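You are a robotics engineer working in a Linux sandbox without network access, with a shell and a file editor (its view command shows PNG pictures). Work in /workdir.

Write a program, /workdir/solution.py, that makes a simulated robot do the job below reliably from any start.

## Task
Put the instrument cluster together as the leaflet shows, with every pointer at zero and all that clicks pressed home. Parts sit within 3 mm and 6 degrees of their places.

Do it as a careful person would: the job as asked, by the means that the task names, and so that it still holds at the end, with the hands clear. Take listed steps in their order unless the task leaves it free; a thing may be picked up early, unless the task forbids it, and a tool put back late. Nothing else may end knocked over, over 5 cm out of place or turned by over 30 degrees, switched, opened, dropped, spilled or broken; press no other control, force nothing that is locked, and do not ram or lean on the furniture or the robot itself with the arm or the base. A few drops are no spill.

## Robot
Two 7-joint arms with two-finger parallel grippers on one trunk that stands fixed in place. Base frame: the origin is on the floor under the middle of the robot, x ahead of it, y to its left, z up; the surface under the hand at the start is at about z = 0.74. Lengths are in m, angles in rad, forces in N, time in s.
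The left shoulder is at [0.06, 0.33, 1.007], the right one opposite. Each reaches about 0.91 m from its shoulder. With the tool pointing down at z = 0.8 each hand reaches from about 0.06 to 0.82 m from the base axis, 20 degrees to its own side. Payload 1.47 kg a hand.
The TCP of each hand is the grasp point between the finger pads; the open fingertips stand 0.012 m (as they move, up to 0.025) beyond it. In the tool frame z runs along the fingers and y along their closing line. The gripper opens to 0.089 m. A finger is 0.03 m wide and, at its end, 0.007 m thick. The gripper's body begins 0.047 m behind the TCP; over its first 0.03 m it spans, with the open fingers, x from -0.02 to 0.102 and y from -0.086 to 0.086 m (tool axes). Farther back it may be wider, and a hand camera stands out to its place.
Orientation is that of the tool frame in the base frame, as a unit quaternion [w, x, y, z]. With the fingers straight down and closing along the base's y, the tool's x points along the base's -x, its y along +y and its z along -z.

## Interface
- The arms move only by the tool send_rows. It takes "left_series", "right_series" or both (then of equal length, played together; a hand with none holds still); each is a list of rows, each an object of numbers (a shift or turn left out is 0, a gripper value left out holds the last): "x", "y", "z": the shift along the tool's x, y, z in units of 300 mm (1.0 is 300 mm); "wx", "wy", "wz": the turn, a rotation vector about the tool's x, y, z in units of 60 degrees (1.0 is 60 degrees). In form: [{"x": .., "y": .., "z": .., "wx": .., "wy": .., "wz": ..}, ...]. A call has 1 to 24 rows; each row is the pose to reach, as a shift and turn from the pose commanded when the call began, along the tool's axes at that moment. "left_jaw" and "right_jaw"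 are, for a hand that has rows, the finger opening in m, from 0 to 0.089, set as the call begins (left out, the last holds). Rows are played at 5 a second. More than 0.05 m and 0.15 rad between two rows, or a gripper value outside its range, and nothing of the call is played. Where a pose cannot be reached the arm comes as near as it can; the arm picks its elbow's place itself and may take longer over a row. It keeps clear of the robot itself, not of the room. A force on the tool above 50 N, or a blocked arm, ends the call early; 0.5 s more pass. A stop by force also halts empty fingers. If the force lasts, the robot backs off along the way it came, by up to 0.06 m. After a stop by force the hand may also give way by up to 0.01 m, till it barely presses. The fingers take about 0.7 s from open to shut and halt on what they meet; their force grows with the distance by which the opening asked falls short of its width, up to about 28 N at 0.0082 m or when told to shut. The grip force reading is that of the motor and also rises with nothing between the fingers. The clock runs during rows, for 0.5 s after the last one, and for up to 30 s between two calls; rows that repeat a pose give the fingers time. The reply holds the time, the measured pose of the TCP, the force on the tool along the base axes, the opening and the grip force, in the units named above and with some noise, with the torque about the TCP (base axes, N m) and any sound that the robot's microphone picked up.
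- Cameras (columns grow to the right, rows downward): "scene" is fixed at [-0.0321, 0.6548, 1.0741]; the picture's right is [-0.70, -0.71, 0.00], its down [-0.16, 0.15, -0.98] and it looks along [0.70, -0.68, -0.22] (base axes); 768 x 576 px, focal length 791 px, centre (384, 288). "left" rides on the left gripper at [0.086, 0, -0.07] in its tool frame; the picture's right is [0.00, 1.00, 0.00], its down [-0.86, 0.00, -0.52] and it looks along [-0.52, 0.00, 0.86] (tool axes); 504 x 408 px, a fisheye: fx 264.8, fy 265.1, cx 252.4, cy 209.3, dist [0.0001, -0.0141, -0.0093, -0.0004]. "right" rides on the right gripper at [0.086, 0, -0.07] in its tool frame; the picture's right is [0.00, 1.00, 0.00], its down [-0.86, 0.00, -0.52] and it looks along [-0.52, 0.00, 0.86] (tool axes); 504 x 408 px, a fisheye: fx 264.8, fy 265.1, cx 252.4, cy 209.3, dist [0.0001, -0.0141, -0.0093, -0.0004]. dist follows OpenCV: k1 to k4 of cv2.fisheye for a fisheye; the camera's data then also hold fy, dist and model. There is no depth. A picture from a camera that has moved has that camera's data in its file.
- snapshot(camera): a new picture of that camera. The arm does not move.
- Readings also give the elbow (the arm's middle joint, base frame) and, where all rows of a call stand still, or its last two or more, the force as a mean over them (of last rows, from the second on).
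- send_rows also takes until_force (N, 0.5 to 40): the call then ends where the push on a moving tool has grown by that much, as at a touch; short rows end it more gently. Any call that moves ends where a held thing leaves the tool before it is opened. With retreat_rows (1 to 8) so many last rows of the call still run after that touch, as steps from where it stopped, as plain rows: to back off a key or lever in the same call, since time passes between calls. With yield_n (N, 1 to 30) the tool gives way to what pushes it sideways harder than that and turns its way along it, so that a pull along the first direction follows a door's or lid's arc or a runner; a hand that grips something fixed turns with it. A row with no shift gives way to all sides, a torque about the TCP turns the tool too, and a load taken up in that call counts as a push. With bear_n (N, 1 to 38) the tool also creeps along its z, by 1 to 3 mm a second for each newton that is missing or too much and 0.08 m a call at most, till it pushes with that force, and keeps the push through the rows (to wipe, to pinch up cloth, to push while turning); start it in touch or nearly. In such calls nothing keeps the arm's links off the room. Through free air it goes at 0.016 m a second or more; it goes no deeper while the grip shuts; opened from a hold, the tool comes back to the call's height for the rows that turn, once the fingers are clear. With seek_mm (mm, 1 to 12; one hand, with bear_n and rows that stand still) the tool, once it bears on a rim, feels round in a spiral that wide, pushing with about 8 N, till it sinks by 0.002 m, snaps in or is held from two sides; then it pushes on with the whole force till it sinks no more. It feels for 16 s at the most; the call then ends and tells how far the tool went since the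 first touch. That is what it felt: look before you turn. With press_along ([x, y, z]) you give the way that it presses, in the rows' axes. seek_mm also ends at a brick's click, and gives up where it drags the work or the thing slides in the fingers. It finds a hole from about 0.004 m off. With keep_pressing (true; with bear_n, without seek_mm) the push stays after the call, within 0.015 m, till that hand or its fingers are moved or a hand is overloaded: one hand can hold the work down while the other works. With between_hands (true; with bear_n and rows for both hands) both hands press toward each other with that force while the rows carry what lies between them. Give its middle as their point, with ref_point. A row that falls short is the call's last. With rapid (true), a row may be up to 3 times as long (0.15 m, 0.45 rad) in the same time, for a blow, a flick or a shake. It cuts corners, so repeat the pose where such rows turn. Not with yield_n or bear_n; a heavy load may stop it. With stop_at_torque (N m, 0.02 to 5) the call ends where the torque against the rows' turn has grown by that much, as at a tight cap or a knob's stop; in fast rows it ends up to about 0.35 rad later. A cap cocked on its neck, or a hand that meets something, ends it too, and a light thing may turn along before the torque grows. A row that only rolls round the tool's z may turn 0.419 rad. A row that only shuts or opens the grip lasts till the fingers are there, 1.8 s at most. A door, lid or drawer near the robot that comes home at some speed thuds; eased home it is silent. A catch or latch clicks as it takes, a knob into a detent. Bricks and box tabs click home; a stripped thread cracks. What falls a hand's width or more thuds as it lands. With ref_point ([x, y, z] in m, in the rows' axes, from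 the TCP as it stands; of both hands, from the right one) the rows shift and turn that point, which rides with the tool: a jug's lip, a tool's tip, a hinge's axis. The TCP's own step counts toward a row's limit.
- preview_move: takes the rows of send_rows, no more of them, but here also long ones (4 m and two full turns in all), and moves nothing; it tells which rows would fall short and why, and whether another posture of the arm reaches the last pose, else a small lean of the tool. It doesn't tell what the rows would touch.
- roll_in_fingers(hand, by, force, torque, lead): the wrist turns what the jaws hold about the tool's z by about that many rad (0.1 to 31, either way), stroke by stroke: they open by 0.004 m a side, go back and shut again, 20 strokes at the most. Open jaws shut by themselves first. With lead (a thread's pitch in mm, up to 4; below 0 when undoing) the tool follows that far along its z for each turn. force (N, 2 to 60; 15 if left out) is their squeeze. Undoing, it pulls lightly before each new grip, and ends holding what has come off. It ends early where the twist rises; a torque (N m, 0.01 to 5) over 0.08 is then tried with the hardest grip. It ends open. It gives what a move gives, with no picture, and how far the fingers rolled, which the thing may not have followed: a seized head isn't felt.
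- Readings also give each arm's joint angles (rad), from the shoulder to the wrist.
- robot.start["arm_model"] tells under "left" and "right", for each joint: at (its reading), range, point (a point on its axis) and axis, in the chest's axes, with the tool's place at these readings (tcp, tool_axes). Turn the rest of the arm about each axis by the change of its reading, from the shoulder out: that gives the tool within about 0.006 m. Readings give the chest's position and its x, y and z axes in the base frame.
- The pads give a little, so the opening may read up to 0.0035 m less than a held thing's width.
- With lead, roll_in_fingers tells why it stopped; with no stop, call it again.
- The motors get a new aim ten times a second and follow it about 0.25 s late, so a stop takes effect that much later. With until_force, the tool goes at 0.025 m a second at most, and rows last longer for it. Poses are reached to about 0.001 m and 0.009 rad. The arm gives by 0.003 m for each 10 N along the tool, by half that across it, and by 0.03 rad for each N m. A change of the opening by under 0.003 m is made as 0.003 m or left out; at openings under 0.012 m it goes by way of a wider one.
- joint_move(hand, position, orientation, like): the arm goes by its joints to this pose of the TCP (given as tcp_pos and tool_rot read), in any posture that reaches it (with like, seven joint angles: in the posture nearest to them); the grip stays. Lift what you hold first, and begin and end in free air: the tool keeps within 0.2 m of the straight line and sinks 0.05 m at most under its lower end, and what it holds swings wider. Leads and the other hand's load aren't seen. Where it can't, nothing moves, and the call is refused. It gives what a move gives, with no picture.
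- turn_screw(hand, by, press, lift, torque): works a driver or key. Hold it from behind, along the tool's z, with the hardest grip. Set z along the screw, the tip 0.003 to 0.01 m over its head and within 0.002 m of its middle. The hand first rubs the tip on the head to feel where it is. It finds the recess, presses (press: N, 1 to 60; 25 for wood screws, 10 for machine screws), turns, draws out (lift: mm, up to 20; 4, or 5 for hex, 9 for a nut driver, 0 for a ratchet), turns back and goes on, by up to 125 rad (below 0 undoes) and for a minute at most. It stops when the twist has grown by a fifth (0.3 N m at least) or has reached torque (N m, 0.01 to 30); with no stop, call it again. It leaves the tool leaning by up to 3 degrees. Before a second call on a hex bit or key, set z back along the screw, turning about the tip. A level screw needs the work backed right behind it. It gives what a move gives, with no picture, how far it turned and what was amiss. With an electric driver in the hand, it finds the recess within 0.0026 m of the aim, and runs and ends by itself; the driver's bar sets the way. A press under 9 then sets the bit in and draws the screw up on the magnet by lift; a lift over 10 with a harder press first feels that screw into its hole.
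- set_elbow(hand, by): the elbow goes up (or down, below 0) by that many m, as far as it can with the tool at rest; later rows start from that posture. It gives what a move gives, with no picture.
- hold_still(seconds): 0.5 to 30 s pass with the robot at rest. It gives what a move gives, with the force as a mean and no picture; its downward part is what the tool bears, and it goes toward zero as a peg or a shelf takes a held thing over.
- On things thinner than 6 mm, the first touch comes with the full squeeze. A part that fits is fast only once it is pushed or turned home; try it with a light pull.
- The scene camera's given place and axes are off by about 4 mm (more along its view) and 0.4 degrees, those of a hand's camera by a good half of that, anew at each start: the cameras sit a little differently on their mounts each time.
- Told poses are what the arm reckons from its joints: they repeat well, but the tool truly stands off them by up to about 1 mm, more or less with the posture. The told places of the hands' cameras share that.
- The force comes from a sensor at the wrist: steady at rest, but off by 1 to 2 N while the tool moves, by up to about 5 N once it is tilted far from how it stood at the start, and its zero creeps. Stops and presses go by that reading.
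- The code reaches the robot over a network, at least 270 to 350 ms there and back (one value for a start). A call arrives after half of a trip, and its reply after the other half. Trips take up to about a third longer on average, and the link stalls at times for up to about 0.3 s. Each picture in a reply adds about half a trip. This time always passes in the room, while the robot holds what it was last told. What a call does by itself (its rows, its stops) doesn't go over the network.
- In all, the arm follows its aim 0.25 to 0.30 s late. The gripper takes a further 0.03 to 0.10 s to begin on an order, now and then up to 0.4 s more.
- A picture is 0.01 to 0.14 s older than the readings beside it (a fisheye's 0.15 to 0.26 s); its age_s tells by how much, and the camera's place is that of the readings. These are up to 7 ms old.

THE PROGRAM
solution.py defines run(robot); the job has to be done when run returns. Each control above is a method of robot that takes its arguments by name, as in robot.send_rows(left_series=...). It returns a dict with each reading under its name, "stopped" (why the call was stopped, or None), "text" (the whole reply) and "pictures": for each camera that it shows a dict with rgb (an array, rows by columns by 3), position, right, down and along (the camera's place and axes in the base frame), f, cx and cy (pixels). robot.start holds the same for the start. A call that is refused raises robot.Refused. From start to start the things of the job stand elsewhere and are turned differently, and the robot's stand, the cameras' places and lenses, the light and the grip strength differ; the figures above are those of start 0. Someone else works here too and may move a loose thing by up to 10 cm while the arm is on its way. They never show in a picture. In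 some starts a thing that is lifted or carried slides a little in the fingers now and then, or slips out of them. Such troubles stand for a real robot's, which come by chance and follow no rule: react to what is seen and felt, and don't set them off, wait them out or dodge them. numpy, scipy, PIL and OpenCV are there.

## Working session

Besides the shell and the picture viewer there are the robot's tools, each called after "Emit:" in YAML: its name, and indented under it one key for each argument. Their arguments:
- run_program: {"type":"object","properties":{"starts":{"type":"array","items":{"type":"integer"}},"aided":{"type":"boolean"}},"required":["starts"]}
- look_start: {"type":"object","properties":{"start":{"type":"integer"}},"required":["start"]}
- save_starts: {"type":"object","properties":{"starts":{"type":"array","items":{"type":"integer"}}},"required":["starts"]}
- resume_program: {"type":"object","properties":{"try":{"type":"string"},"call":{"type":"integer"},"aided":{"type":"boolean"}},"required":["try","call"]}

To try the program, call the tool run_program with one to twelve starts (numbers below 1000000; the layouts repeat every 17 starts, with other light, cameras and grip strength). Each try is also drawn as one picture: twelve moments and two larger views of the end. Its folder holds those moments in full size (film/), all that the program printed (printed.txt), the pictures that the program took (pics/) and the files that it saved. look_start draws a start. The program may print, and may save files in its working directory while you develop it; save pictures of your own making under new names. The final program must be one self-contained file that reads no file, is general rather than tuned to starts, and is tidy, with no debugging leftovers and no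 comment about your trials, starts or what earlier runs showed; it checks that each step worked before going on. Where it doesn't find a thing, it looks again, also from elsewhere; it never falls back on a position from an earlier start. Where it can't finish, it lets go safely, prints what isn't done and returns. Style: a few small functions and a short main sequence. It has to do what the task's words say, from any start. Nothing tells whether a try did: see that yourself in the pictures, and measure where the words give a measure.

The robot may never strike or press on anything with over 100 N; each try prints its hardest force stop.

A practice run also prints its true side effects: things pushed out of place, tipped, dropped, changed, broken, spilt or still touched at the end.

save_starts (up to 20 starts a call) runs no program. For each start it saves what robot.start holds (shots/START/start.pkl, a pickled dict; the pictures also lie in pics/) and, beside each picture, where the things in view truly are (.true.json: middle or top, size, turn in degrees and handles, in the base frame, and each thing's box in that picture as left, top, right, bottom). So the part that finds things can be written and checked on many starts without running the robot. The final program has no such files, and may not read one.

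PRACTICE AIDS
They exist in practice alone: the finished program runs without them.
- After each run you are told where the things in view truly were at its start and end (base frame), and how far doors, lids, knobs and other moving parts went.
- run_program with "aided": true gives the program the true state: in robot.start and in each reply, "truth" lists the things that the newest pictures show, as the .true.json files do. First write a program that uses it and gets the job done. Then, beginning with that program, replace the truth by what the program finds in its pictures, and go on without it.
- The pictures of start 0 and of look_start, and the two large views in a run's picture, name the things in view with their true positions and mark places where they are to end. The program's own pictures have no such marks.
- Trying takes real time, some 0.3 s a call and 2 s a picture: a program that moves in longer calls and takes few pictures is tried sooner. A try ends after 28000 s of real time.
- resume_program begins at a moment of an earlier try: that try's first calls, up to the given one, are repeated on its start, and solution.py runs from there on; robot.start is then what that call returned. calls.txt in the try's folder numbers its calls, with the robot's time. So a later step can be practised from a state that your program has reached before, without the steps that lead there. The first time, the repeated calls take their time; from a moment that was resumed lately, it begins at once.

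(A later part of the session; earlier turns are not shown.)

```bash
cd /workdir && cat src/30_hand.py src/40_bench.py
```

```text
# ---------------------------------------------------------------- arms

CRUISE = 0.875


class Arm:
    """Forward and inverse kinematics from the robot's own arm model."""

    def __init__(self, start, side):
        model = start['arm_model'][side]
        self.chest = pose(start['chest position'], np.array(start['chest axes']).T)
        self.zero, self.limits = np.array(model['at']), np.array(model['range']).T
        self.points, self.axes = np.array(model['point']), unit(np.array(model['axis']))
        self.tool = pose(model['tcp'], Rotation.from_matrix(np.array(model['tool_axes']).T).as_matrix())
        self.shoulder = apply(self.chest, self.points[0])
        self.sense = 1 if side == 'left' else -1

    def forward(self, q):
        """The tool's pose and its Jacobian."""
        T, points, axes = self.chest, [], []
        for point, axis, angle in zip(self.points, self.axes, q - self.zero):
            points.append(apply(T, point))
            axes.append(T[:3, :3] @ axis)
            joint = spin(axis * angle)
            joint[:3, 3] = point - joint[:3, :3] @ point
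            T = T @ joint
        T = T @ self.tool
        return T, np.vstack([np.cross(axes, T[:3, 3] - points).T, np.transpose(axes)])

    def spare(self, T):
        """How much reach is left at this pose, in m."""
        to_shoulder = self.shoulder - apply(T, (0, 0, -0.247))
        along = to_shoulder @ T[:3, 2]
        return 0.648 - np.hypot(along, np.sqrt(max(to_shoulder @ to_shoulder - along ** 2, 0)) - 0.076)

    def posture(self, T):
        """Joint angles for a pose with the elbow up and clear of the joint limits, or None."""
        way = apply(T, (0, 0, -0.247)) - self.shoulder
        azimuth = np.arctan2(way[1], way[0])
        roll = (self.sense * (np.arctan2(-T[1, 0], -T[0, 0]) - azimuth)) % (2 * np.pi) - np.pi
        low, high = self.limits[0] + 0.25, self.limits[1] - 0.25
        for last in (roll, -roll, 0.0):
            q = np.array([-self.sense * azimuth, 0.4, 0.0, 1.9, 0.0, 0.9, np.clip(last, low[6], high[6])])
            for step in range(40):
                now, jacobian = self.forward(q)
                error = np.r_[T[:3, 3] - now[:3, 3], 0.3 * rotvec(T @ inv(now))]
                jacobian[3:] *= 0.3
                wish = np.where((q < low) | (q > high), 0.1, [0, 0, 1e-2, 0, 0, 0, 0]) * (step < 30)
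                goal = np.clip(q * [1, 1, 0, 1, 1, 1, 1], low, high)
                change = np.linalg.solve(jacobian.T @ jacobian + np.diag(wish ** 2 + 2e-4),
                                         jacobian.T @ error + wish ** 2 * (goal - q))
                q = q + change * min(1, 0.4 / (np.abs(change).max() + 1e-9))
            if np.linalg.norm(error) < 1e-3 and (q > low - 0.12).all() and (q < high + 0.12).all() and abs(q[4]) < 1.7:
                return q
        return None

    def strain(self, T):
        """A cost for an awkward elbow or wrist; it is endless where a pose cannot be taken."""
        q = self.posture(T)
        return np.inf if q is None else 4 * abs(q[2]) + 8 * max(0.0, abs(q[6]) - 2.4) + 40 * max(0.0, 0.3 - q[5])


class Hand:
    """One arm with its gripper and camera; load is the part that it holds, and grip the tool's pose on that part."""

    def __init__(self, robot, side):
        self.robot, self.side, self.arm = robot, side, Arm(robot.start, side)
        self.mount, self.white, self.level, self.snaps = CAMERA, None, None, 0
        self.load, self.grip, self.held, self.origin = None, None, 0.0, None
        self.read(robot.start)
        self.aim = self.start = self.pose

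    def read(self, reply):
        """Takes over the readings of a reply."""
        w, x, y, z = reply[self.side + '_tool_rot']
        self.pose = pose(reply[self.side + '_tcp_pos'], Rotation.from_quat([x, y, z, w]).as_matrix())
        self.force = np.array(reply[self.side + '_ft_force'])
        self.joints = np.array(reply[self.side + '_joint angles'])
        self.width = reply[self.side + '_grip_width'] / MM
        self.snaps += (reply.get('heard') or '').count('snap')
        if self.load:
            self.load.pose = self.pose @ inv(self.grip)

    def rows(self, path):
        steps = [inv(self.aim) @ T for T in path]
        return [dict(zip(('x', 'y', 'z', 'wx', 'wy', 'wz'),
                         np.r_[step[:3, 3] / 0.3, rotvec(step) / (np.pi / 3)].tolist())) for step in steps]

    def path(self, goals, step):
        path = [self.aim]
        for goal in goals:
            start, (distance, angle) = path[-1], apart(path[-1], goal)
            count = max(1, int(np.ceil(max(distance / step, angle / 8))))
            path += [blend(start, goal, (k + 1) / count) for k in range(count)]
        return path[1:]

    def arrive(self, reply, goal):
        """Keeps track of the commanded pose and the load after a move; tells whether the goal was reached."""
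        self.read(reply)
        self.aim = pose(self.pose[:3, 3], blend(goal, self.pose, 1 if apart(goal, self.pose)[1] > 0.7 else 0.3)[:3, :3])
        if self.load and self.width < self.held - 3:
            name, self.held = self.load.shape.name, self.width
            if self.width < 2:
                self.load = None
            raise Trouble(f'the {name} slipped')
        return not (reply['stopped'] or 'out of reach' in reply['text'])

    def move(self, *goals, jaw=None, step=40.0, rest=1, **options):
        """Goes straight through poses, by step mm a row, and rests at the last for some rows."""
        path = self.path(goals, step) + [goals[-1]] * rest
        if jaw is not None:
            options[self.side + '_jaw'] = float(np.clip(jaw * MM, 0, 0.089))
        for first in range(0, len(path), 24):
            rows = path[first:first + 24]
            reply = self.robot.send_rows(**{self.side + '_series': self.rows(rows)}, **options)
            if not self.arrive(reply, rows[-1]):
                return False
        return True

    def within_reach(self, T):
        """The pose, moved toward the shoulder or away from it as far as is needed."""
        inward, spare = unit((self.arm.shoulder - T[:3, 3]) * (1, 1, 0)), self.arm.spare(T)
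        return pose(inward * 1.1 * (np.clip(spare, 0.012, 0.44) - spare)) @ T

    def raised(self, T, height=CRUISE):
        return self.within_reach(pose((0, 0, max(0.0, height - T[2, 3]))) @ T)

    def swing(self, goal, posture):
        """Goes by the joints into a posture; tells whether the goal was reached."""
        x, y, z, w = Rotation.from_matrix(goal[:3, :3]).as_quat()
        try:
            return self.arrive(self.robot.joint_move(hand=self.side, position=goal[:3, 3].tolist(),
                                                     orientation=[w, x, y, z], like=posture.tolist()), goal)
        except self.robot.Refused:
            note('rows', self.side, 0, self.pose)
            return False

    def go(self, goal, jaw=None):
        """Goes through free air: up, across and down; a long way by the joints, which keeps the elbow up."""
        posture, (distance, angle) = self.arm.posture(goal), apart(self.aim, goal)
        if posture is None:
            raise Trouble('a pose is out of reach')
        if distance < 100 and angle < 25 and np.abs(posture - self.joints).max() < 0.7:
            through = self.move(self.raised(self.aim, goal[2, 3]), self.raised(goal, self.aim[2, 3]), goal, jaw=jaw)
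        else:
            if jaw is not None or self.aim[2, 3] < CRUISE - 2 * MM:
                self.move(self.raised(self.aim), jaw=jaw, rest=0)
            over, roll = self.raised(goal), self.arm.sense * (self.joints[6] - posture[6])
            through = (self.swing(over, posture) or self.move(*sweep(self.aim, over, roll))
                       or self.swing(over, self.joints)) and self.move(goal, step=25)
        if not through:
            raise Trouble('the arm did not get through')

    def lower(self, goal, start, end=0.0, force=2.0):
        """Comes from start mm before a pose to end mm beyond it, or to a touch; returns how far beyond it got.

        A load goes straight down, and empty fingers along themselves. Two stops on the way take up the joints' play.
        """
        way = np.array([0, 0, -1.0]) if self.load else goal[:3, 2]
        far, near, last = (shift(*way * z) @ goal for z in (-start - 3, -start, end))
        back = pose(way * min(0.0, (far - self.aim)[:3, 3] @ way)) @ self.aim
        if self.move(back, far, step=5, until_force=4) and self.move(near, step=3, until_force=4):
            self.move(last, step=2, until_force=force)
        return (self.pose - goal)[:3, 3] @ way / MM

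    def press(self, force):
        """Pushes down, and a little toward the shoulder, since the arm gives way outward."""
        way = 0.4 * unit((self.arm.shoulder - self.aim[:3, 3]) * (1, 1, 0)) - (0, 0, 1)
        start, height = self.aim, self.pose[2, 3]
        self.move(pose(way * (force + 3) * MM) @ start, step=1.7, rest=0, until_force=force)
        self.move(pose((0, 0, self.pose[2, 3] - height)) @ start, step=5)

    def take(self, part, grip, width, tolerance=0.12):
        """Shuts the fingers on a part, which centres it between them, and tells whether they hold it."""
        x, _, z = (inv(part.pose @ grip) @ self.pose)[:3, 3] / MM
        opening = self.width
        self.move(self.aim, jaw=0)
        if abs(self.width - width) > tolerance * width + 1:
            self.move(self.aim, jaw=opening)
            return False
        self.load, self.grip, self.held, self.origin = part, grip @ shift(x, 0, z), self.width, part.pose
        return True

    def release(self, back, wider=5.0):
        self.load = None
        self.move(self.aim, jaw=self.width + wider)
        self.move(self.within_reach(self.aim @ shift(z=-back)), step=15)

    def look(self):
        reply = self.robot.snapshot(camera=self.side)
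        self.snaps += (reply.get('heard') or '').count('snap')
        return View(reply['pictures'][self.side], self)

    def measure_load(self, view, spread):
        """Corrects the grip from a picture; the spread is given along the tool's axes."""
        fit = partial(locate_near, moves=[shift(z=z) for z in (0, -3.5, 3.5)]) if self.load.shape.big else match_around
        T, _ = fit([view], self.load.shape, view.tool @ inv(self.grip), spread=along_axes(spread, inv(self.grip)))
        note('in hand', self.load.shape.name, _, inv(view.tool) @ T @ self.grip)
        self.load.pose, self.grip = T, inv(T) @ view.tool

    def lookout(self, x, y, z):
        """A pose from which the camera at this point looks down, the gripper being on the robot's side of it."""
        return self.within_reach(hand_at((x, y, z), 180, -20) @ shift(-86, 0, 70))


# ---------------------------------------------------------------- the bench

# A rough plan takes a part only to lay it down elsewhere, tipped by tip degrees so that it falls onto its next face.
# slack is the room left beside a lamp's body (mm).
Plan = namedtuple('Plan', 'hand grip width opening cost rough slack tip', defaults=[False, 0.0, 0.0])
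KIT = {CIRCUIT: 1, DIAL: 1, HOOD: 1, LENS: 1, LAMP: 4, LONG: 2, SHORT: 2, BUTTON: 1, DISPLAY: 1}


class Bench:
    """The two hands and what is known of the things before them."""

    def __init__(self, robot):
        self.left, self.right = self.hands = Hand(robot, 'left'), Hand(robot, 'right')
        self.fixed, self.loose, self.views, self.level = [], [], [], 0.748
        self.phantoms, self.snags, self.laid = [], [], []

    def things(self, *but):
        return [part for part in self.fixed + self.loose if part not in but]

    def fitted(self, shape):
        return [part for part in self.fixed if part.shape is shape]

    def fix(self, part):
        self.loose.remove(part)
        self.fixed.append(part)

    def other(self, hand):
        return self.right if hand is self.left else self.left

    def use(self, hand):
        """Parks the other hand at its side."""
        other = self.other(hand)
        if other.arm.sense * other.aim[1, 3] < 0.44 or other.aim[2, 3] < CRUISE - MM:
            other.go(other.lookout(0.45, 0.5 * other.arm.sense, 1.04))
        return hand

    def clear(self, T):
        """The tool pose, pushed back from the leaflet as far as is needed."""
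        for leaflet in self.fitted(LEAFLET):
            x, y, _ = apply(inv(leaflet.pose) @ T, gripper_shape(60).hull).T
            T = pose(-leaflet.pose[:3, 1] * (y[np.abs(x) < 0.25] + 0.015).max(initial=0)) @ T
        return T

    def drop(self, points, things):
        """The points moved up or down to the surface of the table or of the things on it."""
        centre = points.reshape(-1, 3).mean(0)
        reach, eye = np.linalg.norm((points - centre)[..., :2], axis=-1).max(), np.array([*centre[:2], 50.0])
        heights, rays = np.full(points.shape[:-1], self.level - 8 * MM), unit(points - eye)
        for part in things:
            if np.linalg.norm((part.middle - centre)[:2]) < reach + part.shape.radius:
                depth = part.shape.cast(apply(inv(part.pose), eye), rays @ part.pose[:3, :3])[0]
                heights = np.maximum(heights, eye[2] + depth * rays[..., 2])
        return np.concatenate([points[..., :2], heights[..., None]], -1)

    def candidates(self, view, shape, others, area):
        """Score and rough pose of what looks like a shape, on the kit board and table or in an area (centre, mm)."""
        eye = view.camera[:3, 3]
        centre, reach = area or ([*(eye + 0.2 * view.camera[:3, 2])[:2], self.level], 400 if shape.big else 240)
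        looks = ON_PLATE.get(shape, shape) if area else shape
        for score, T, point in sightings(view, looks, centre[2], centre, reach, others):
            if not (area or shape.big):
                under = (T[:3, 3] if tilt(T) < 30 else point) + grid(*[np.array([-2.0, 0, 2])] * 2)
                rise = np.median(self.drop(under, self.fitted(BOARD))[..., 2]) - self.level
                T = pose((point - eye) / (point - eye)[2] * rise) @ T
            if T[0, 3] > 0.24:
                yield score * min(1.0, 0.8 + 0.05 * view.closeness(point)), Part(shape, T)

    def search(self, views, shape, but=None, area=None):
        """The parts of this shape that the pictures show and that are not known yet, best first."""
        others, tried, found, parts = self.things(but), [], [], []
        known = [part for part in others if not (part.shape.big or shape.big)]
        for score, rough in sorted((item for view in views for item in self.candidates(view, shape, others, area)),
                                   key=lambda item: -item[0]):
            if len(tried) < 16 and not any(rough.same(part) for part in tried):
                tried.append(rough)
                nearest = sorted(views, key=lambda view: -view.closeness(rough.middle, others))[:3]
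                T, quality = settle(nearest, shape, rough.pose, others)
                doubt = sum(part.shape is shape and rough.overlaps(part, 0.5) for part in self.phantoms)
                doubt += 2 * (shape is LAMP and rough.inverted) + (shape in HOLLOW and not rough.upright)
                found.append((np.sqrt(score * quality) - 0.05 * doubt, Part(shape, T)))
        for merit, part in sorted(found, key=lambda item: -item[0]):
            if merit > 0.44 and not any(part.overlaps(other, 0.8) for other in parts + known):
                note('found', shape.name, merit, part.pose)
                parts.append(part)
        return parts

    def survey(self, thorough):
        """Looks over the bench and lists the loose parts anew; if thorough, from more places and on the plates too."""
        x, y, _ = self.fitted(HOUSING)[0].middle
        round_trip = (-0.03, 0.36), (0.1, 0.36), (0.23, 0.36), (0.2, 0.11), (-0.03, 0.11)
        places = {self.right: [(0.45, -0.4), (0.68, -0.4)], self.left: [(x + i, y + j) for i, j in round_trip]}
        if thorough:
            places[self.right] += [(x + 0.2, y - 0.12), (x + 0.03, y - 0.05), (x - 0.08, y - 0.12)]
            places[self.left] += [(x + 0.04, y + 0.02), (x - 0.1, y + 0.25), (x + 0.05, y + 0.5)]
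        self.views, self.loose, self.laid = [], self.laid, []
        for hand, points in places.items():
            self.use(hand)
            for point in points:
                hand.go(hand.lookout(*point, 0.99 if hand is self.left else 1.04), jaw=89)
                self.views.append(hand.look())
        self.take_stock(thorough)

    def take_stock(self, thorough):
        if not self.fitted(LEAFLET):
            self.find_leaflet()
        for shape, count in KIT.items():
            plates = [(part.pose[:3, 3], 150) for part in self.things() if part.shape in (CIRCUIT, DIAL, LENS)]
            for area in [None] + plates * thorough:
                missing = count - sum(part.shape is shape for part in self.things())
                self.loose += self.search(self.views, shape, area=area)[:missing] if missing else []

    def find_leaflet(self):
        """Finds the foot of the leaflet, and along it the stretch where there is paper."""
        housing, steps = self.fitted(HOUSING)[0].pose, np.arange(-450, 450, 5.0)
        feet = [(score, T) for view in self.views
                for score, T, _ in sightings(view, FOOT, self.level, apply(housing, (0, 0.3, 0)), 400)
                if (inv(housing) @ T)[1, 3] > 0.22 and abs(heading(inv(housing) @ T)) < 45]
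        if feet:
            T = max(feet, key=lambda foot: foot[0])[1] @ turn(x=-35)
            margin = apply(T @ shift(z=14), grid(steps, np.zeros(1)))
            paper = sum(view.seen(WHITE, margin) - view.seen(MINT, margin) for view in self.views)[0]
            self.fixed.append(Part(LEAFLET, T @ shift(steps[np.convolve(paper, np.ones(85), 'same').argmax()])))
            note('found', 'leaflet', 0, self.fixed[-1].pose)

    def look_around(self, hand, tool):
        """Two pictures of the place where a tool pose works."""
        views = []
        for side in (-40, 40):
            self.use(hand).go(hand.raised(self.clear(shift(z=72) @ tool @ shift(-70, side)), 0.85), jaw=60)
            views.append(hand.look())
        return views

    def overlook(self, hand, T):
        """Two pictures of a big part from above."""
        return self.look_around(hand, T @ hand_at((0, 0, 0.03), 270 - 180 * (T[0, 1] < 0)))

    def inspect(self, views, part):
        """Measures a loose part anew, and finds it again if it has been moved or lies otherwise."""
        shape, others = part.shape, self.things(part)
        measure = settle_pointer if shape in (LONG, SHORT) else partial(settle, sure=True)
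        T, quality = measure(views, shape, part.pose, others)
        note('inspect', shape.name, quality, T)
        lost = quality < (0.42 if shape is LENS else 0.52)
        for found in self.search(views, shape, part)[:1] if lost or shape in HOLLOW and quality < 0.68 else []:
            fit = measure(views, shape, found.pose, others)
            note('again', shape.name, fit[1], fit[0])
            if fit[1] > (0.3 if lost else quality):
                (T, quality), lost = fit, False
        if lost:
            self.phantoms.append(part)
            raise Trouble(f'the {shape.name} is no longer there')
        part.pose = T
        if not shape.big and (shape is not DISPLAY or np.abs(T[2, :3]).max() > 0.99):
            self.ground(views, part, quality)

    def ground(self, views, part, quality):
        """Sets a small part on what bears it, unless it is clearly seen to lie higher."""
        T, others = part.pose, self.things(part)
        below = self.drop(T[:3, 3] + grid(*[np.arange(-4, 5, 2.0)] * 2), others)[..., 2] - self.level
        heights = [rest[2, 3] for rest in part.shape.rests if abs(rest[2, 2] - T[2, 2]) < 0.5] or [0.0]
        gap = min(np.add.outer(below, heights).ravel() + views[0].hand.level - T[2, 3], key=abs)
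        grounded, better = settle(views, part.shape, pose((0, 0, gap)) @ T, others)
        if gap > -4 * MM or better > quality:
            part.pose = grounded

    def obstacles(self, part):
        """Points on top of what stands up around a part."""
        steps = np.arange(-180, 180, 2) if part.shape.big else np.r_[-190:-30:2, -30:30:0.5, 30:190:2]
        points = self.drop(part.middle + grid(steps, steps), self.things(part))
        return points[points[..., 2] > part.bottom + 3 * MM]

    def best(self, part, plans, place=None, margin=1.0):
        """The plan that is in reach at the part and at its place, keeps the gripper clear and costs least, or None."""
        points, chosen, least = self.obstacles(part), None, np.inf
        for plan in sorted(plans, key=lambda plan: plan.cost):
            goals = [T @ plan.grip for T in (part.pose, None if plan.rough else place) if T is not None]
            if plan.cost + 1.25 < least and all(plan.hand.arm.spare(shift(z=z) @ goal) > 0.008
                                                for goal in goals for z in (0, 25)):
                gap = gripper_shape(plan.opening).gap(apply(inv(goals[0]), points))
                cost = plan.cost + 10 / np.clip(gap, 0.1, 8)
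                cost += 100 * sum(np.less(apart(goals[0], snag), (6, 12)).all() for snag in self.snags)
                for goal in goals:
                    if gap > margin and cost < least:
                        cost += plan.hand.arm.strain(goal)
                if gap > margin and cost < least:
                    chosen, least = plan._replace(cost=cost), cost
        note('plan', chosen and chosen.hand.side, least, part.pose @ chosen.grip if chosen else part.pose)
        return chosen

    def room(self, part, size=(65, 65)):
        """The middles of bare, flat patches of this size (mm along x and y), those just left of the housing first."""
        wish = self.fitted(HOUSING)[0].middle + (-0.03, 0.17, 0)
        steps, patch = np.arange(-500, 500, 5.0), np.ones((size[1] // 5, size[0] // 5))
        points = self.drop(self.fitted(BOARD)[0].middle + grid(steps, steps), self.things(part))
        bare = np.max([view.seen(BLUE, points) + view.seen(MINT, points) for view in self.views], 0) > 0.3
        points = points[sum(cv2.erode((bare & (np.abs(points[..., 2] - height) < MM)).astype(np.uint8), patch)
                            for height in (self.level, self.level - 8 * MM)) > 0]
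        return points[np.argsort(np.linalg.norm(points - wish, axis=1))][:700:7]
```

```bash
cd /workdir && cat src/15_shapes.py; cat final.py mk.sh nt.sh; cat full.py x.py
```

```text
# ---------------------------------------------------------------- shapes

# A colour is u = log(red / green), v = log(blue / green), their tolerance and the range of log(green), all against
# white. Gloss and shade may stretch it along u, while v falls by slant.
Colour = namedtuple('Colour', 'u v tolerance dark light stretch slant', defaults=[1.0, 0.0])
BLUE, GREEN = Colour(-0.47, 0.41, 0.09, -2.0, 0.2), Colour(-0.52, -0.32, 0.22, -2.0, 0.2)
MINT, GLASS = Colour(-0.19, -0.07, 0.08, -1.2, 0.6), Colour(-0.29, 0.32, 0.08, -1.5, 0.2)
WHITE, BLACK = Colour(-0.02, 0.02, 0.14, -0.1, 2.0), Colour(-0.03, 0.07, 0.25, -5.0, -0.75)
GREY, OLIVE = Colour(-0.04, 0.07, 0.1, -1.2, 0.3), Colour(-0.04, -0.2, 0.14, -1.4, 0.4)
COBALT, IVORY = Colour(-0.47, 0.57, 0.09, -2.5, 0.2, 3.5, 0.6), Colour(0.0, 0.01, 0.16, -0.5, 2.0)
RED, ORANGE = Colour(1.15, 0.0, 0.65, -3.0, 0.2), Colour(0.65, -0.1, 0.62, -1.5, 0.5)
AMBER, SLATE = Colour(0.18, -0.52, 0.28, -2.0, 0.5), Colour(-0.03, 0.07, 0.2, -5.0, -0.4)


def line(a, b, sign=0, step=4.0):
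    """Edge samples: point, tangent and contrast (1: brighter on the tangent's left seen from above)."""
    a, b = np.array(a, float), np.array(b, float)
    n = max(2, int(np.linalg.norm(b - a) / step))
    t = np.linspace(0, 1, n + 2)[1:-1, None]
    return np.hstack([(a + t * (b - a)) * MM, np.tile([*unit(b - a), sign], (n, 1))])


def frame(x, y, z, w, h, sign=0, step=4.0):
    corners = [(x + i * w / 2, y + j * h / 2, z) for i, j in ((-1, -1), (1, -1), (1, 1), (-1, 1))]
    return np.vstack([line(corners[k - 1], corners[k], sign, step) for k in range(4)])


def ring(x, y, z, r, sign=0, n=16):
    a = np.arange(n) * 2 * np.pi / n
    c, s, one = np.cos(a), np.sin(a), np.ones(n)
    return np.stack([(x + r * c) * MM, (y + r * s) * MM, z * one * MM, -s, c, 0 * one, sign * one], 1)


def slab(origin, rays, low, high, axis):
    along = np.where(np.abs(rays[..., axis]) < 1e-9, 1e-9, rays[..., axis])
    a, b = (low - origin[axis]) / along, (high - origin[axis]) / along
    return np.minimum(a, b), np.maximum(a, b)


class Box:
    def __init__(self, x, y, z, colour=None):
        self.low, self.high = np.sort([x, y, z], 1).T * MM
        self.colour, self.hull = colour, np.array([(a, b, c) for a in x for b in y for c in z]) * MM

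    def span(self, origin, rays):
        """Where the rays enter and leave the solid."""
        enter, leave = zip(*(slab(origin, rays, self.low[k], self.high[k], k) for k in range(3)))
        return np.max(enter, 0), np.min(leave, 0)

    def outline(self, eye):
        (x0, y0, z0), (x1, y1, z1) = self.low / MM, self.high / MM
        return np.vstack([frame((x0 + x1) / 2, (y0 + y1) / 2, z, x1 - x0, y1 - y0, 0, 1.2) for z in (z0, z1)]
                         + [line((x, y, z0), (x, y, z1), 0, 1.2) for x in (x0, x1) for y in (y0, y1)])

    def gap(self, points):
        """The least sideways distance to points that the box comes to or passes when it moves along z."""
        points = points[points[:, 2] < self.high[2] + 0.7 * MM, :2]
        outside = np.maximum(0, np.maximum(self.low[:2] - points, points - self.high[:2]))
        return np.hypot(*outside.T).min(initial=1.0) / MM


class Rod:
    """An upright cylinder."""

    def __init__(self, x, y, z, r, colour=None):
        self.centre, self.z, self.r = np.array([x, y]) * MM, np.array(z) * MM, r * MM
        self.colour, self.hull = colour, np.vstack([ring(x, y, end, r)[:, :3] for end in z])

    def span(self, origin, rays):
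        o, d = origin[:2] - self.centre, rays[..., :2]
        a, b = d[..., 0] ** 2 + d[..., 1] ** 2 + 1e-14, d @ o
        square = b * b - a * (o @ o - self.r ** 2)
        root = np.sqrt(np.abs(square)) * np.sign(square)
        enter, leave = slab(origin, rays, *self.z, 2)
        return np.maximum((-b - root) / a, enter), np.minimum((-b + root) / a, leave)

    def outline(self, eye):
        (x, y), (z0, z1), r, way = self.centre / MM, self.z / MM, self.r / MM, eye[:2] - self.centre
        sides = np.arctan2(way[1], way[0]) + np.arccos(self.r / max(self.r, np.linalg.norm(way))) * np.array([-1, 1])
        flanks = zip(x + r * np.cos(sides), y + r * np.sin(sides))
        return np.vstack([ring(x, y, z, r, 0, int(6 * r)) for z in (z0, z1)]
                         + [line((*p, z0), (*p, z1), 0, 1.0) for p in flanks])


class Shape:
    """Coloured solids.

    rests are the poses in which they lie over the ground, marks the edges that show them (else their
    outlines do), keys the colours by which they are found, flips the moves that are easy to mistake,
    and tips the degrees by which they may lie aslant.
    """

    def __init__(self, name, solids, rests=(), marks=(), keys=None, flips=(), tips=0.01):
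        self.name, self.solids, self.rests, self.marks, self.tips = name, solids, rests, list(marks), tips
        self.hull = np.vstack([solid.hull for solid in solids])
        self.middle = (self.hull.min(0) + self.hull.max(0)) / 2
        self.radius = np.linalg.norm(self.hull - self.middle, axis=1).max()
        self.big, self.flips = self.radius > 0.05, [np.eye(4), *flips]
        self.colours = list(dict.fromkeys(solid.colour for solid in solids if solid.colour))
        self.keys = keys or self.colours

    def edges(self, eye):
        return np.vstack(self.marks or [solid.outline(eye) for solid in self.solids])

    def cast(self, eye, rays):
        """How far the rays go to the shape, and the number of the colour that they meet (-1: none)."""
        depth, paint = np.full(rays.shape[:-1], np.inf), np.full(rays.shape[:-1], -1)
        for solid in self.solids:
            enter, leave = solid.span(eye, rays)
            first = (enter > 0) & (enter < leave) & (enter < depth)
            depth[first], paint[first] = enter[first], self.colours.index(solid.colour) if solid.colour else -1
        return depth, paint

    def hides(self, eye, points, margin=0.6 * MM):
        depth = np.linalg.norm(points - eye, axis=-1)
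        rays, hidden = (points - eye) / depth[..., None], np.zeros(depth.shape, bool)
        for solid in self.solids:
            enter, leave = solid.span(eye, rays)
            hidden |= (enter > 0) & (np.minimum(leave, depth) - enter > margin)
        return hidden

    def gap(self, points):
        return min(solid.gap(points) for solid in self.solids)


def gripper_shape(width, grow=0.0):
    """The gripper in its tool frame, with the edges of the fingers that its camera sees."""
    h, t, g = width / 2, tip_length(width), grow
    solids, marks = [Box((-40, 38), (-54, 54), (-150, -44 + g)), Box((-58, 38), (-58, 58), (-150, -95)),
                     Box((38, 112), (-22, 22), (-110, -50))], []
    for s in (-1, 1):
        solids += [Box((-15.5 - g, 15.5 + g), (s * (h - g), s * (h + 7 + g)), (t - 42, t + g)),
                   Box((-8 - g, 8 + g), (s * h, s * (h + 13 + g)), (t - 42, t - 9 + g)),
                   Box((-16 - g, 16 + g), (s * (h - g - 2), s * (h + 17 + g)), (-60, t - 41 + g)),
                   Box((-11 - g, 11 + g), (s * h, s * (h / 2 + 52 + g)), (-60, t - 46 + g))]
        marks += [line((15.25, s * (h + 7.3), t - 15), (15.25, s * (h + 7.3), t - 4), 0, 1.0),
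                  line((-15.35, s * (h + 0.3), t - 19), (-15.35, s * (h + 0.3), t - 3), 0, 1.5),
                  line((-14, s * (h + 0.3), t - 1.2), (14, s * (h + 0.3), t - 1.2), 0, 2.0)]
    return Shape('gripper', solids, marks=marks)


def walls(x, y, z, thick, colour=None):
    return ([Box((-x, x), (s * y, s * (y - thick)), z, colour) for s in (-1, 1)]
            + [Box((s * x, s * (x - thick)), (-y, y), z, colour) for s in (-1, 1)])


def mirrored(*places):
    return [(s * x, y) for x, y in places for s in (-1, 1)]


def pointer_shape(name, radius, length):
    """The origin is on top of the hub, and the needle lies along x."""
    return Shape(name, [Rod(0, 0, (-10, 0), radius, BLACK), Box((radius, length), (-1.1, 1.1), (-6, -4.5), ORANGE)],
                 [shift(z=10), shift(z=radius) @ spin((0, np.arcsin((radius - 1.1) / length), 0)) @ turn(x=90)],
                 flips=[shift(radius + length) @ turn(z=180)])


SOCKETS, SPINDLES = mirrored((21, 27), (79, -29)), mirrored((48, 6), (105, -2))
SLOT, STEM, ZERO = (0, -33), (108, -36), -135

HOUSING = Shape('housing', walls(128, 52, (-30, 0), 2, WHITE) + [Box((-126, 126), (-50, 50), (-30, -28), WHITE)],
                [shift(z=30)], [frame(0, 0, 0, 256, 104, 1), frame(0, 0, 0, 252, 100, -1)],
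                flips=[shift(-18), shift(18)])
CIRCUIT = Shape('circuit board',
                [Box((-124, 124), (-48, 48), (-1.6, 0), GREEN), Rod(*STEM, (0, 50), 1.6)]
                + [Rod(*p, (0, 8), 14.4, WHITE) for p in SPINDLES] + [Rod(*p, (8, 26), 1.2) for p in SPINDLES],
                [shift(z=13.6)],
                [frame(0, 0, 0, 248, 96, step=8), frame(*SLOT, 0, 24.8, 3.7, -1, 3)]
                + [ring(*p, 0, 3.6, -1, 12) for p in SOCKETS] + [ring(*p, 8, 14.5, 1, 24) for p in SPINDLES],
                flips=[turn(z=180)], tips=1)
DIAL = Shape('dial plate',
             [Box((-124, 124), (-48, 48), (-2, 0), SLATE), Box((-14, 14), (29, 43), (0, 11), SLATE)]
             + [Box((x * 80, x * 100), (y * 38, y * 46), (-19, -2)) for x in (-1, 1) for y in (-1, 1)],
             [shift(z=19)],
             [frame(0, 0, 0, 248, 96, step=6), frame(*SLOT, 0, 31.7, 13.7)]
             + [ring(*p, 0, r + d * 0.45, d, 24) for p, r in zip(SPINDLES, (37.75, 37.75, 16.75, 16.75))
                for d in (-1, 1)],
             flips=[turn(z=180)], tips=1)
SCALES = Shape('dial plate', DIAL.solids, marks=DIAL.marks[1:])
HOOD = Shape('hood', walls(131, 55, (-23, 0), 7, BLACK), [shift(z=23), shift(z=48.2)],
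             [frame(0, 0, z, w, h) for z, w, h in ((0, 262, 110), (0, 248, 96), (-23, 262, 110))],
             flips=[shift(-7), shift(7)], tips=2)
LENS = Shape('lens', [Box((-134, 134), (-58, 58), (-11, 0), GLASS), Rod(*STEM, (0, 0.3), 6.5, BLACK)], [shift(z=20)],
             [ring(*STEM, 0.3, 6.5, -1, 24), ring(*STEM, 0.3, 3.7, 1, 12), frame(0, 0, 0, 268, 116, 1, 8)],
             [GLASS], [turn(z=180), *(shift(x) @ turn(z=yaw) for x in (-12, 12) for yaw in (0, 180))])
LAMP = Shape('lamp', [Rod(0, 0, (-4.5, 0), 3.25, COBALT), Rod(0, 0, (0, 9), 5.7, COBALT),
                      Rod(0, 0, (9, 14), 2.5, IVORY)],
             [shift(z=5.75) @ turn(x=90), np.eye(4), shift(z=4.5), shift(z=14) @ turn(x=180)])
CASE, TONGUE = Box((-17, 17), (-8, 8), (0, 15), GREY), Box((-12, 12), (-1.5, 1.5), (-4.5, 0), BLACK)
DISPLAY = Shape('display',
                [CASE, TONGUE, Box((-17, 17), (-7.9, 7.9), (15, 15.05), OLIVE),
                 Box((-15, 15), (-7.8, -6.6), (15, 15.1), AMBER)],
                [shift(z=8) @ turn(x=90), np.eye(4), shift(z=15) @ turn(x=180)],
                [CASE.outline(None), TONGUE.outline(None)], [GREY, OLIVE],
                [shift(z=7.5) @ turn(x=x) @ turn(z=z) @ shift(z=-7.5)
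                 for x in range(0, 360, 90) for z in (0, 180)][1:], tips=15)
BUTTON = Shape('button', [Rod(0, 0, (-13, 0), 4.7, RED), Rod(0, 0, (-13, -1), 5.4, RED)],
               [shift(z=13), shift(z=5.4) @ turn(x=90)])
LONG, SHORT = pointer_shape('long pointer', 7, 35), pointer_shape('short pointer', 5.5, 16)
HOLLOW = (LONG, SHORT, BUTTON)

# In the housing, the dial plate's outer edge is easily mistaken for the rim; on that plate, a hub hardly shows.
AS_FITTED = {DIAL: SCALES}
ON_PLATE = {shape: Shape(shape.name, shape.solids, shape.rests, keys=[ORANGE]) for shape in (LONG, SHORT)}

# The kit board has the frame of the housing that stands on it; the leaflet leans back from its foot.
BOARD = Shape('kit board', [Box((-423, 147), (-93, 217), (-38, -30)), Box((-407.8, -196.2), (36, 68), (-30, -24))]
              + [Box((x * 58, x * 66), (104, 196), (-30, -18)) for x in (-1, 1)]
              + [Box((x * 110, x * 137), (y * 35, y * 60), (-30, -16)) for x in (-1, 1) for y in (-1, 1)]
              + [Rod(-200 - 54 * k, 0, (-30, -24), 7) for k in range(4)] + [Rod(-200, -55, (-30, -24), 3)])
FOOT = Shape('leaflet', [Box((-210, 210), (0, 30), (0, 1), WHITE), Box((-210, 210), (-20, 0), (0, 1), MINT)],
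             [shift(z=-8)])
LEAFLET = Shape('leaflet', [Box((-225, 225), (-3, 10), (0, 330))])


class Part:
    """A shape at a pose."""

    def __init__(self, shape, where):
        self.shape, self.pose = shape, where

    @property
    def middle(self):
        return apply(self.pose, self.shape.middle)

    @property
    def upright(self):
        return tilt(self.pose) < 30

    @property
    def inverted(self):
        return tilt(self.pose) > 135

    @property
    def bottom(self):
        return apply(self.pose, self.shape.hull)[:, 2].min()

    def same(self, other):
        return (self.overlaps(other, 0.4) and self.upright == other.upright
                and abs(self.middle[2] - other.middle[2]) < 3 * MM)

    def overlaps(self, other, share):
        return np.linalg.norm((self.middle - other.middle)[:2]) < share * max(self.shape.radius, other.shape.radius)
"src/*.py without the development notes -> solution.py"
import glob,re,sys
text=''.join(open(f).read() for f in sorted(glob.glob('/workdir/src/*.py')))
text=re.sub(r'(?m)^ *note\(.*\)\n','',text)
text=re.sub(r'(?m) +$','',text)
for a,b in [("    height = -hand.lower(top, 9, beyond)\n    return height\n","    return -hand.lower(top, 9, beyond)\n"),
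            ("        share = calibrate(hand, [view, hand.look()], [housing, circuit])\n        if share < 0.6:\n",
             "        if calibrate(hand, [view, hand.look()], [housing, circuit]) < 0.6:\n")]:
    assert text.count(a)==1,a
    text=text.replace(a,b)
assert 'note(' not in text
compile(text,'solution.py','exec')
open(sys.argv[1] if sys.argv[1:] else '/workdir/solution.py','w').write(text)
#!/bin/bash
# mk.sh [experiment.py]: sources + dev logger + experiment -> solution.py
cd /workdir
if [ -z "$1" ]; then cat src/*.py > solution.py; else cat src/*.py devlog.py "$@" > solution.py; fi
python3 -m py_compile solution.py
#!/bin/bash
# nt.sh RUN START FROM TO : notes between calls, without survey finds
awk -v a=$3 -v b=$4 '{c=($1=="==")?c:$1+0} c>=a && c<=b' /workdir/runs/$(printf %03d $1)_start$2/notes.txt | grep -v ' found ' | grep '^[ =0-9][ =0-9]' | grep -v '^  [ A-Za-z~]' | cut -c1-${5:-80}

import time as _time, traceback as _tb
_run=run; _R=[None]; _N=[None]
def _say(t): _N[0].write(t+'\n'); _N[0].flush()
_print=print
def print(*a,**k):
    t=' '.join(map(str,a)); _say('%3d !! '%_R[0].n+t); _print('%d '%_R[0].n+t,flush=True)
def note(what,name,value,T):
    _say('%3d %s %s %.2f '%(_R[0].n,what,name,value)+' '.join('%g'%x for x in (np.r_[T[:3,3]*1e3,np.degrees(rotvec(T))] if np.linalg.norm(T[:3,3])<.15 else show(T)).round(1)+0))
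def _wrap(name,step):
    def f(bench):
        _say('== %s (call %d, cpu %.0f)'%(name,_R[0].n,_time.process_time()))
        step(bench)
    return f
def run(robot):
    _N[0]=open('notes.txt','w'); _R[0]=Logged(robot,REPLAY)
    STEPS[:]=[(n,_wrap(n,s)) for k,(n,s) in enumerate(STEPS) if k not in SKIP]
    if TRIES: globals()['ATTEMPTS']=TRIES
    try: _run(_R[0])
    except Exception: print(_tb.format_exc()[-900:])
    print('cpu %.0f'%_time.process_time())
REPLAY=None; SKIP=(); TRIES=None
TRIES=None
```

```bash
cd /workdir && grep -n "pointer" runs/041_start144/notes.txt | head -30; ./nt.sh 41 144 395 520 110
```

```text
22: 48 found long pointer 0.69 453.1 278.5 763.4 133.6 0
23: 48 found long pointer 0.66 453.2 170.3 763.5 134.1 0
24: 48 found short pointer 0.64 453.1 224.6 763.7 133.7 0
25: 48 found short pointer 0.63 453.2 332.4 763.7 132.7 0
146:== pointer (call 425, cpu 190)
149:431 inspect long pointer 0.85 452.9 278.5 761.6 134.6 0
151:433 still long pointer 0.84 -1.1 -0.2 0 0 0 0.4
152:433 hole long pointer -0.12 453.8 277.8 763.2 135.2 0
153:442 in hand long pointer 0.58 -0.7 0.1 -0.3 0 0 0.6
155:445 touch long pointer -1.78 456.2 15.6 811.9 -44.7 179.9
164:461 !! pointer: the pointer is not on its spindle
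165:== pointer (call 465, cpu 192)
168:493 found long pointer 0.67 453.3 170.8 763.5 134.7 0
169:493 found short pointer 0.65 453.3 224.4 763.6 133 0
170:493 found short pointer 0.64 453.2 332.3 763.9 131.8 0
174:499 inspect long pointer 0.86 452.7 170.4 762.3 134.4 0
176:501 still long pointer 0.81 -1.1 -0.3 -0.1 0 0 0.6
177:501 hole long pointer -0.12 453.6 169.7 763.3 134.8 0
178:510 in hand long pointer 0.78 0.5 -0.1 -0.1 0 0 -0.5
180:513 touch long pointer -3.55 457 15.6 815.1 -45.6 179.7
219:592 needle long pointer 0.86 -0.2 0.3 0 0 0 8.8
220:600 needle long pointer 0.78 -1 0.4 -0.1 0 0 27.4
221:608 needle long pointer 0.83 1.1 0.7 0.2 0 0 28.5
222:616 needle long pointer 0.75 1 2.8 0.4 0 0 22
223:624 needle long pointer 0.25 2.1 0.9 0.4 0 0 3.1
227:634 !! pointer: the long pointer did not click
228:== pointer (call 638, cpu 246)
231:666 found short pointer 0.64 453.6 224.3 763.9 131.9 0
232:666 found short pointer 0.63 453.4 332.2 763.8 132 0
236:720 found long pointer 0.59 454.2 44.8 785.8 -161.9 0
400 inspect dial plate 0.82 626 279.3 762.5 76.8 2.4
400 plan left 1.60 591.2 288.7 790.2 -13.2 177.6
402 still dial plate 0.82 -0.1 -0.3 -0.1 0 0 0
409 in hand dial plate 0.79 -0.1 0.2 0.3 0.3 -0.4 0
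412 in hand dial plate 0.74 1.8 -0.2 0.5 -0.2 -4.6 -0.1
414 in hand dial plate 0.72 0 0 0 -0.1 -0.1 0
417 over  -0.31 -0.3 -0.3 -0.3 0 0.1 -0.2
425 lies dial plate 0.56 -0.6 -0.8 -0.7 1.7 -0.2 -0.1
== pointer (call 425, cpu 190)
425 plan left 1.25 453.1 278.5 782.4 -46.4 180
425 plan left 1.25 453.1 278.5 782.4 -46.4 180
431 inspect long pointer 0.85 452.9 278.5 761.6 134.6 0
431 plan left 1.25 452.8 278.5 782.2 -45.2 180
433 still long pointer 0.84 -1.1 -0.2 0 0 0 0.4
433 hole long pointer -0.12 453.8 277.8 763.2 135.2 0
442 in hand long pointer 0.58 -0.7 0.1 -0.3 0 0 0.6
442 remeasure dial plate 0.64 0.1 0.7 -0.2 0 0 -0.2
445 touch long pointer -1.78 456.2 15.6 811.9 -44.7 179.9
449 on  4.90 0.5 -0.1 -4.9 0 0.1 0
449 over  4.90 -0.5 -0.1 4.9 0 0.1 0
453 on  4.80 0.3 0 -4.9 0.1 -0.3 -0.1
453 over  4.90 0.1 0.1 4.9 -0.1 -0.3 0.1
457 on  4.40 -0.5 -0.5 -3.3 0 0.3 -0.1
458 on  3.30 -0.4 -0.5 -2.9 -0.4 -0.4 0.4
458 over  2.90 1 -1 2.9 0.4 -0.4 -0.4
461  ERR 0.00 0 0 0 0 180 0
461 !! pointer: the pointer is not on its spindle
== pointer (call 465, cpu 192)
493 plan left 1.25 453.3 170.8 782.5 -45.3 180
493 plan left 1.25 453.3 170.8 782.5 -45.3 180
499 inspect long pointer 0.86 452.7 170.4 762.3 134.4 0
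499 plan left 1.25 452.6 170.3 782.3 -45.7 180
501 still long pointer 0.81 -1.1 -0.3 -0.1 0 0 0.6
501 hole long pointer -0.12 453.6 169.7 763.3 134.8 0
510 in hand long pointer 0.78 0.5 -0.1 -0.1 0 0 -0.5
510 remeasure dial plate 0.62 0.5 0.6 0.5 0 0 0.2
513 touch long pointer -3.55 457 15.6 815.1 -45.6 179.7
517 on  5.40 0.4 -0.1 -5.3 -0.3 0 0.1
517 over  5.30 -0.4 0 5.3 0.3 0 -0.1
```

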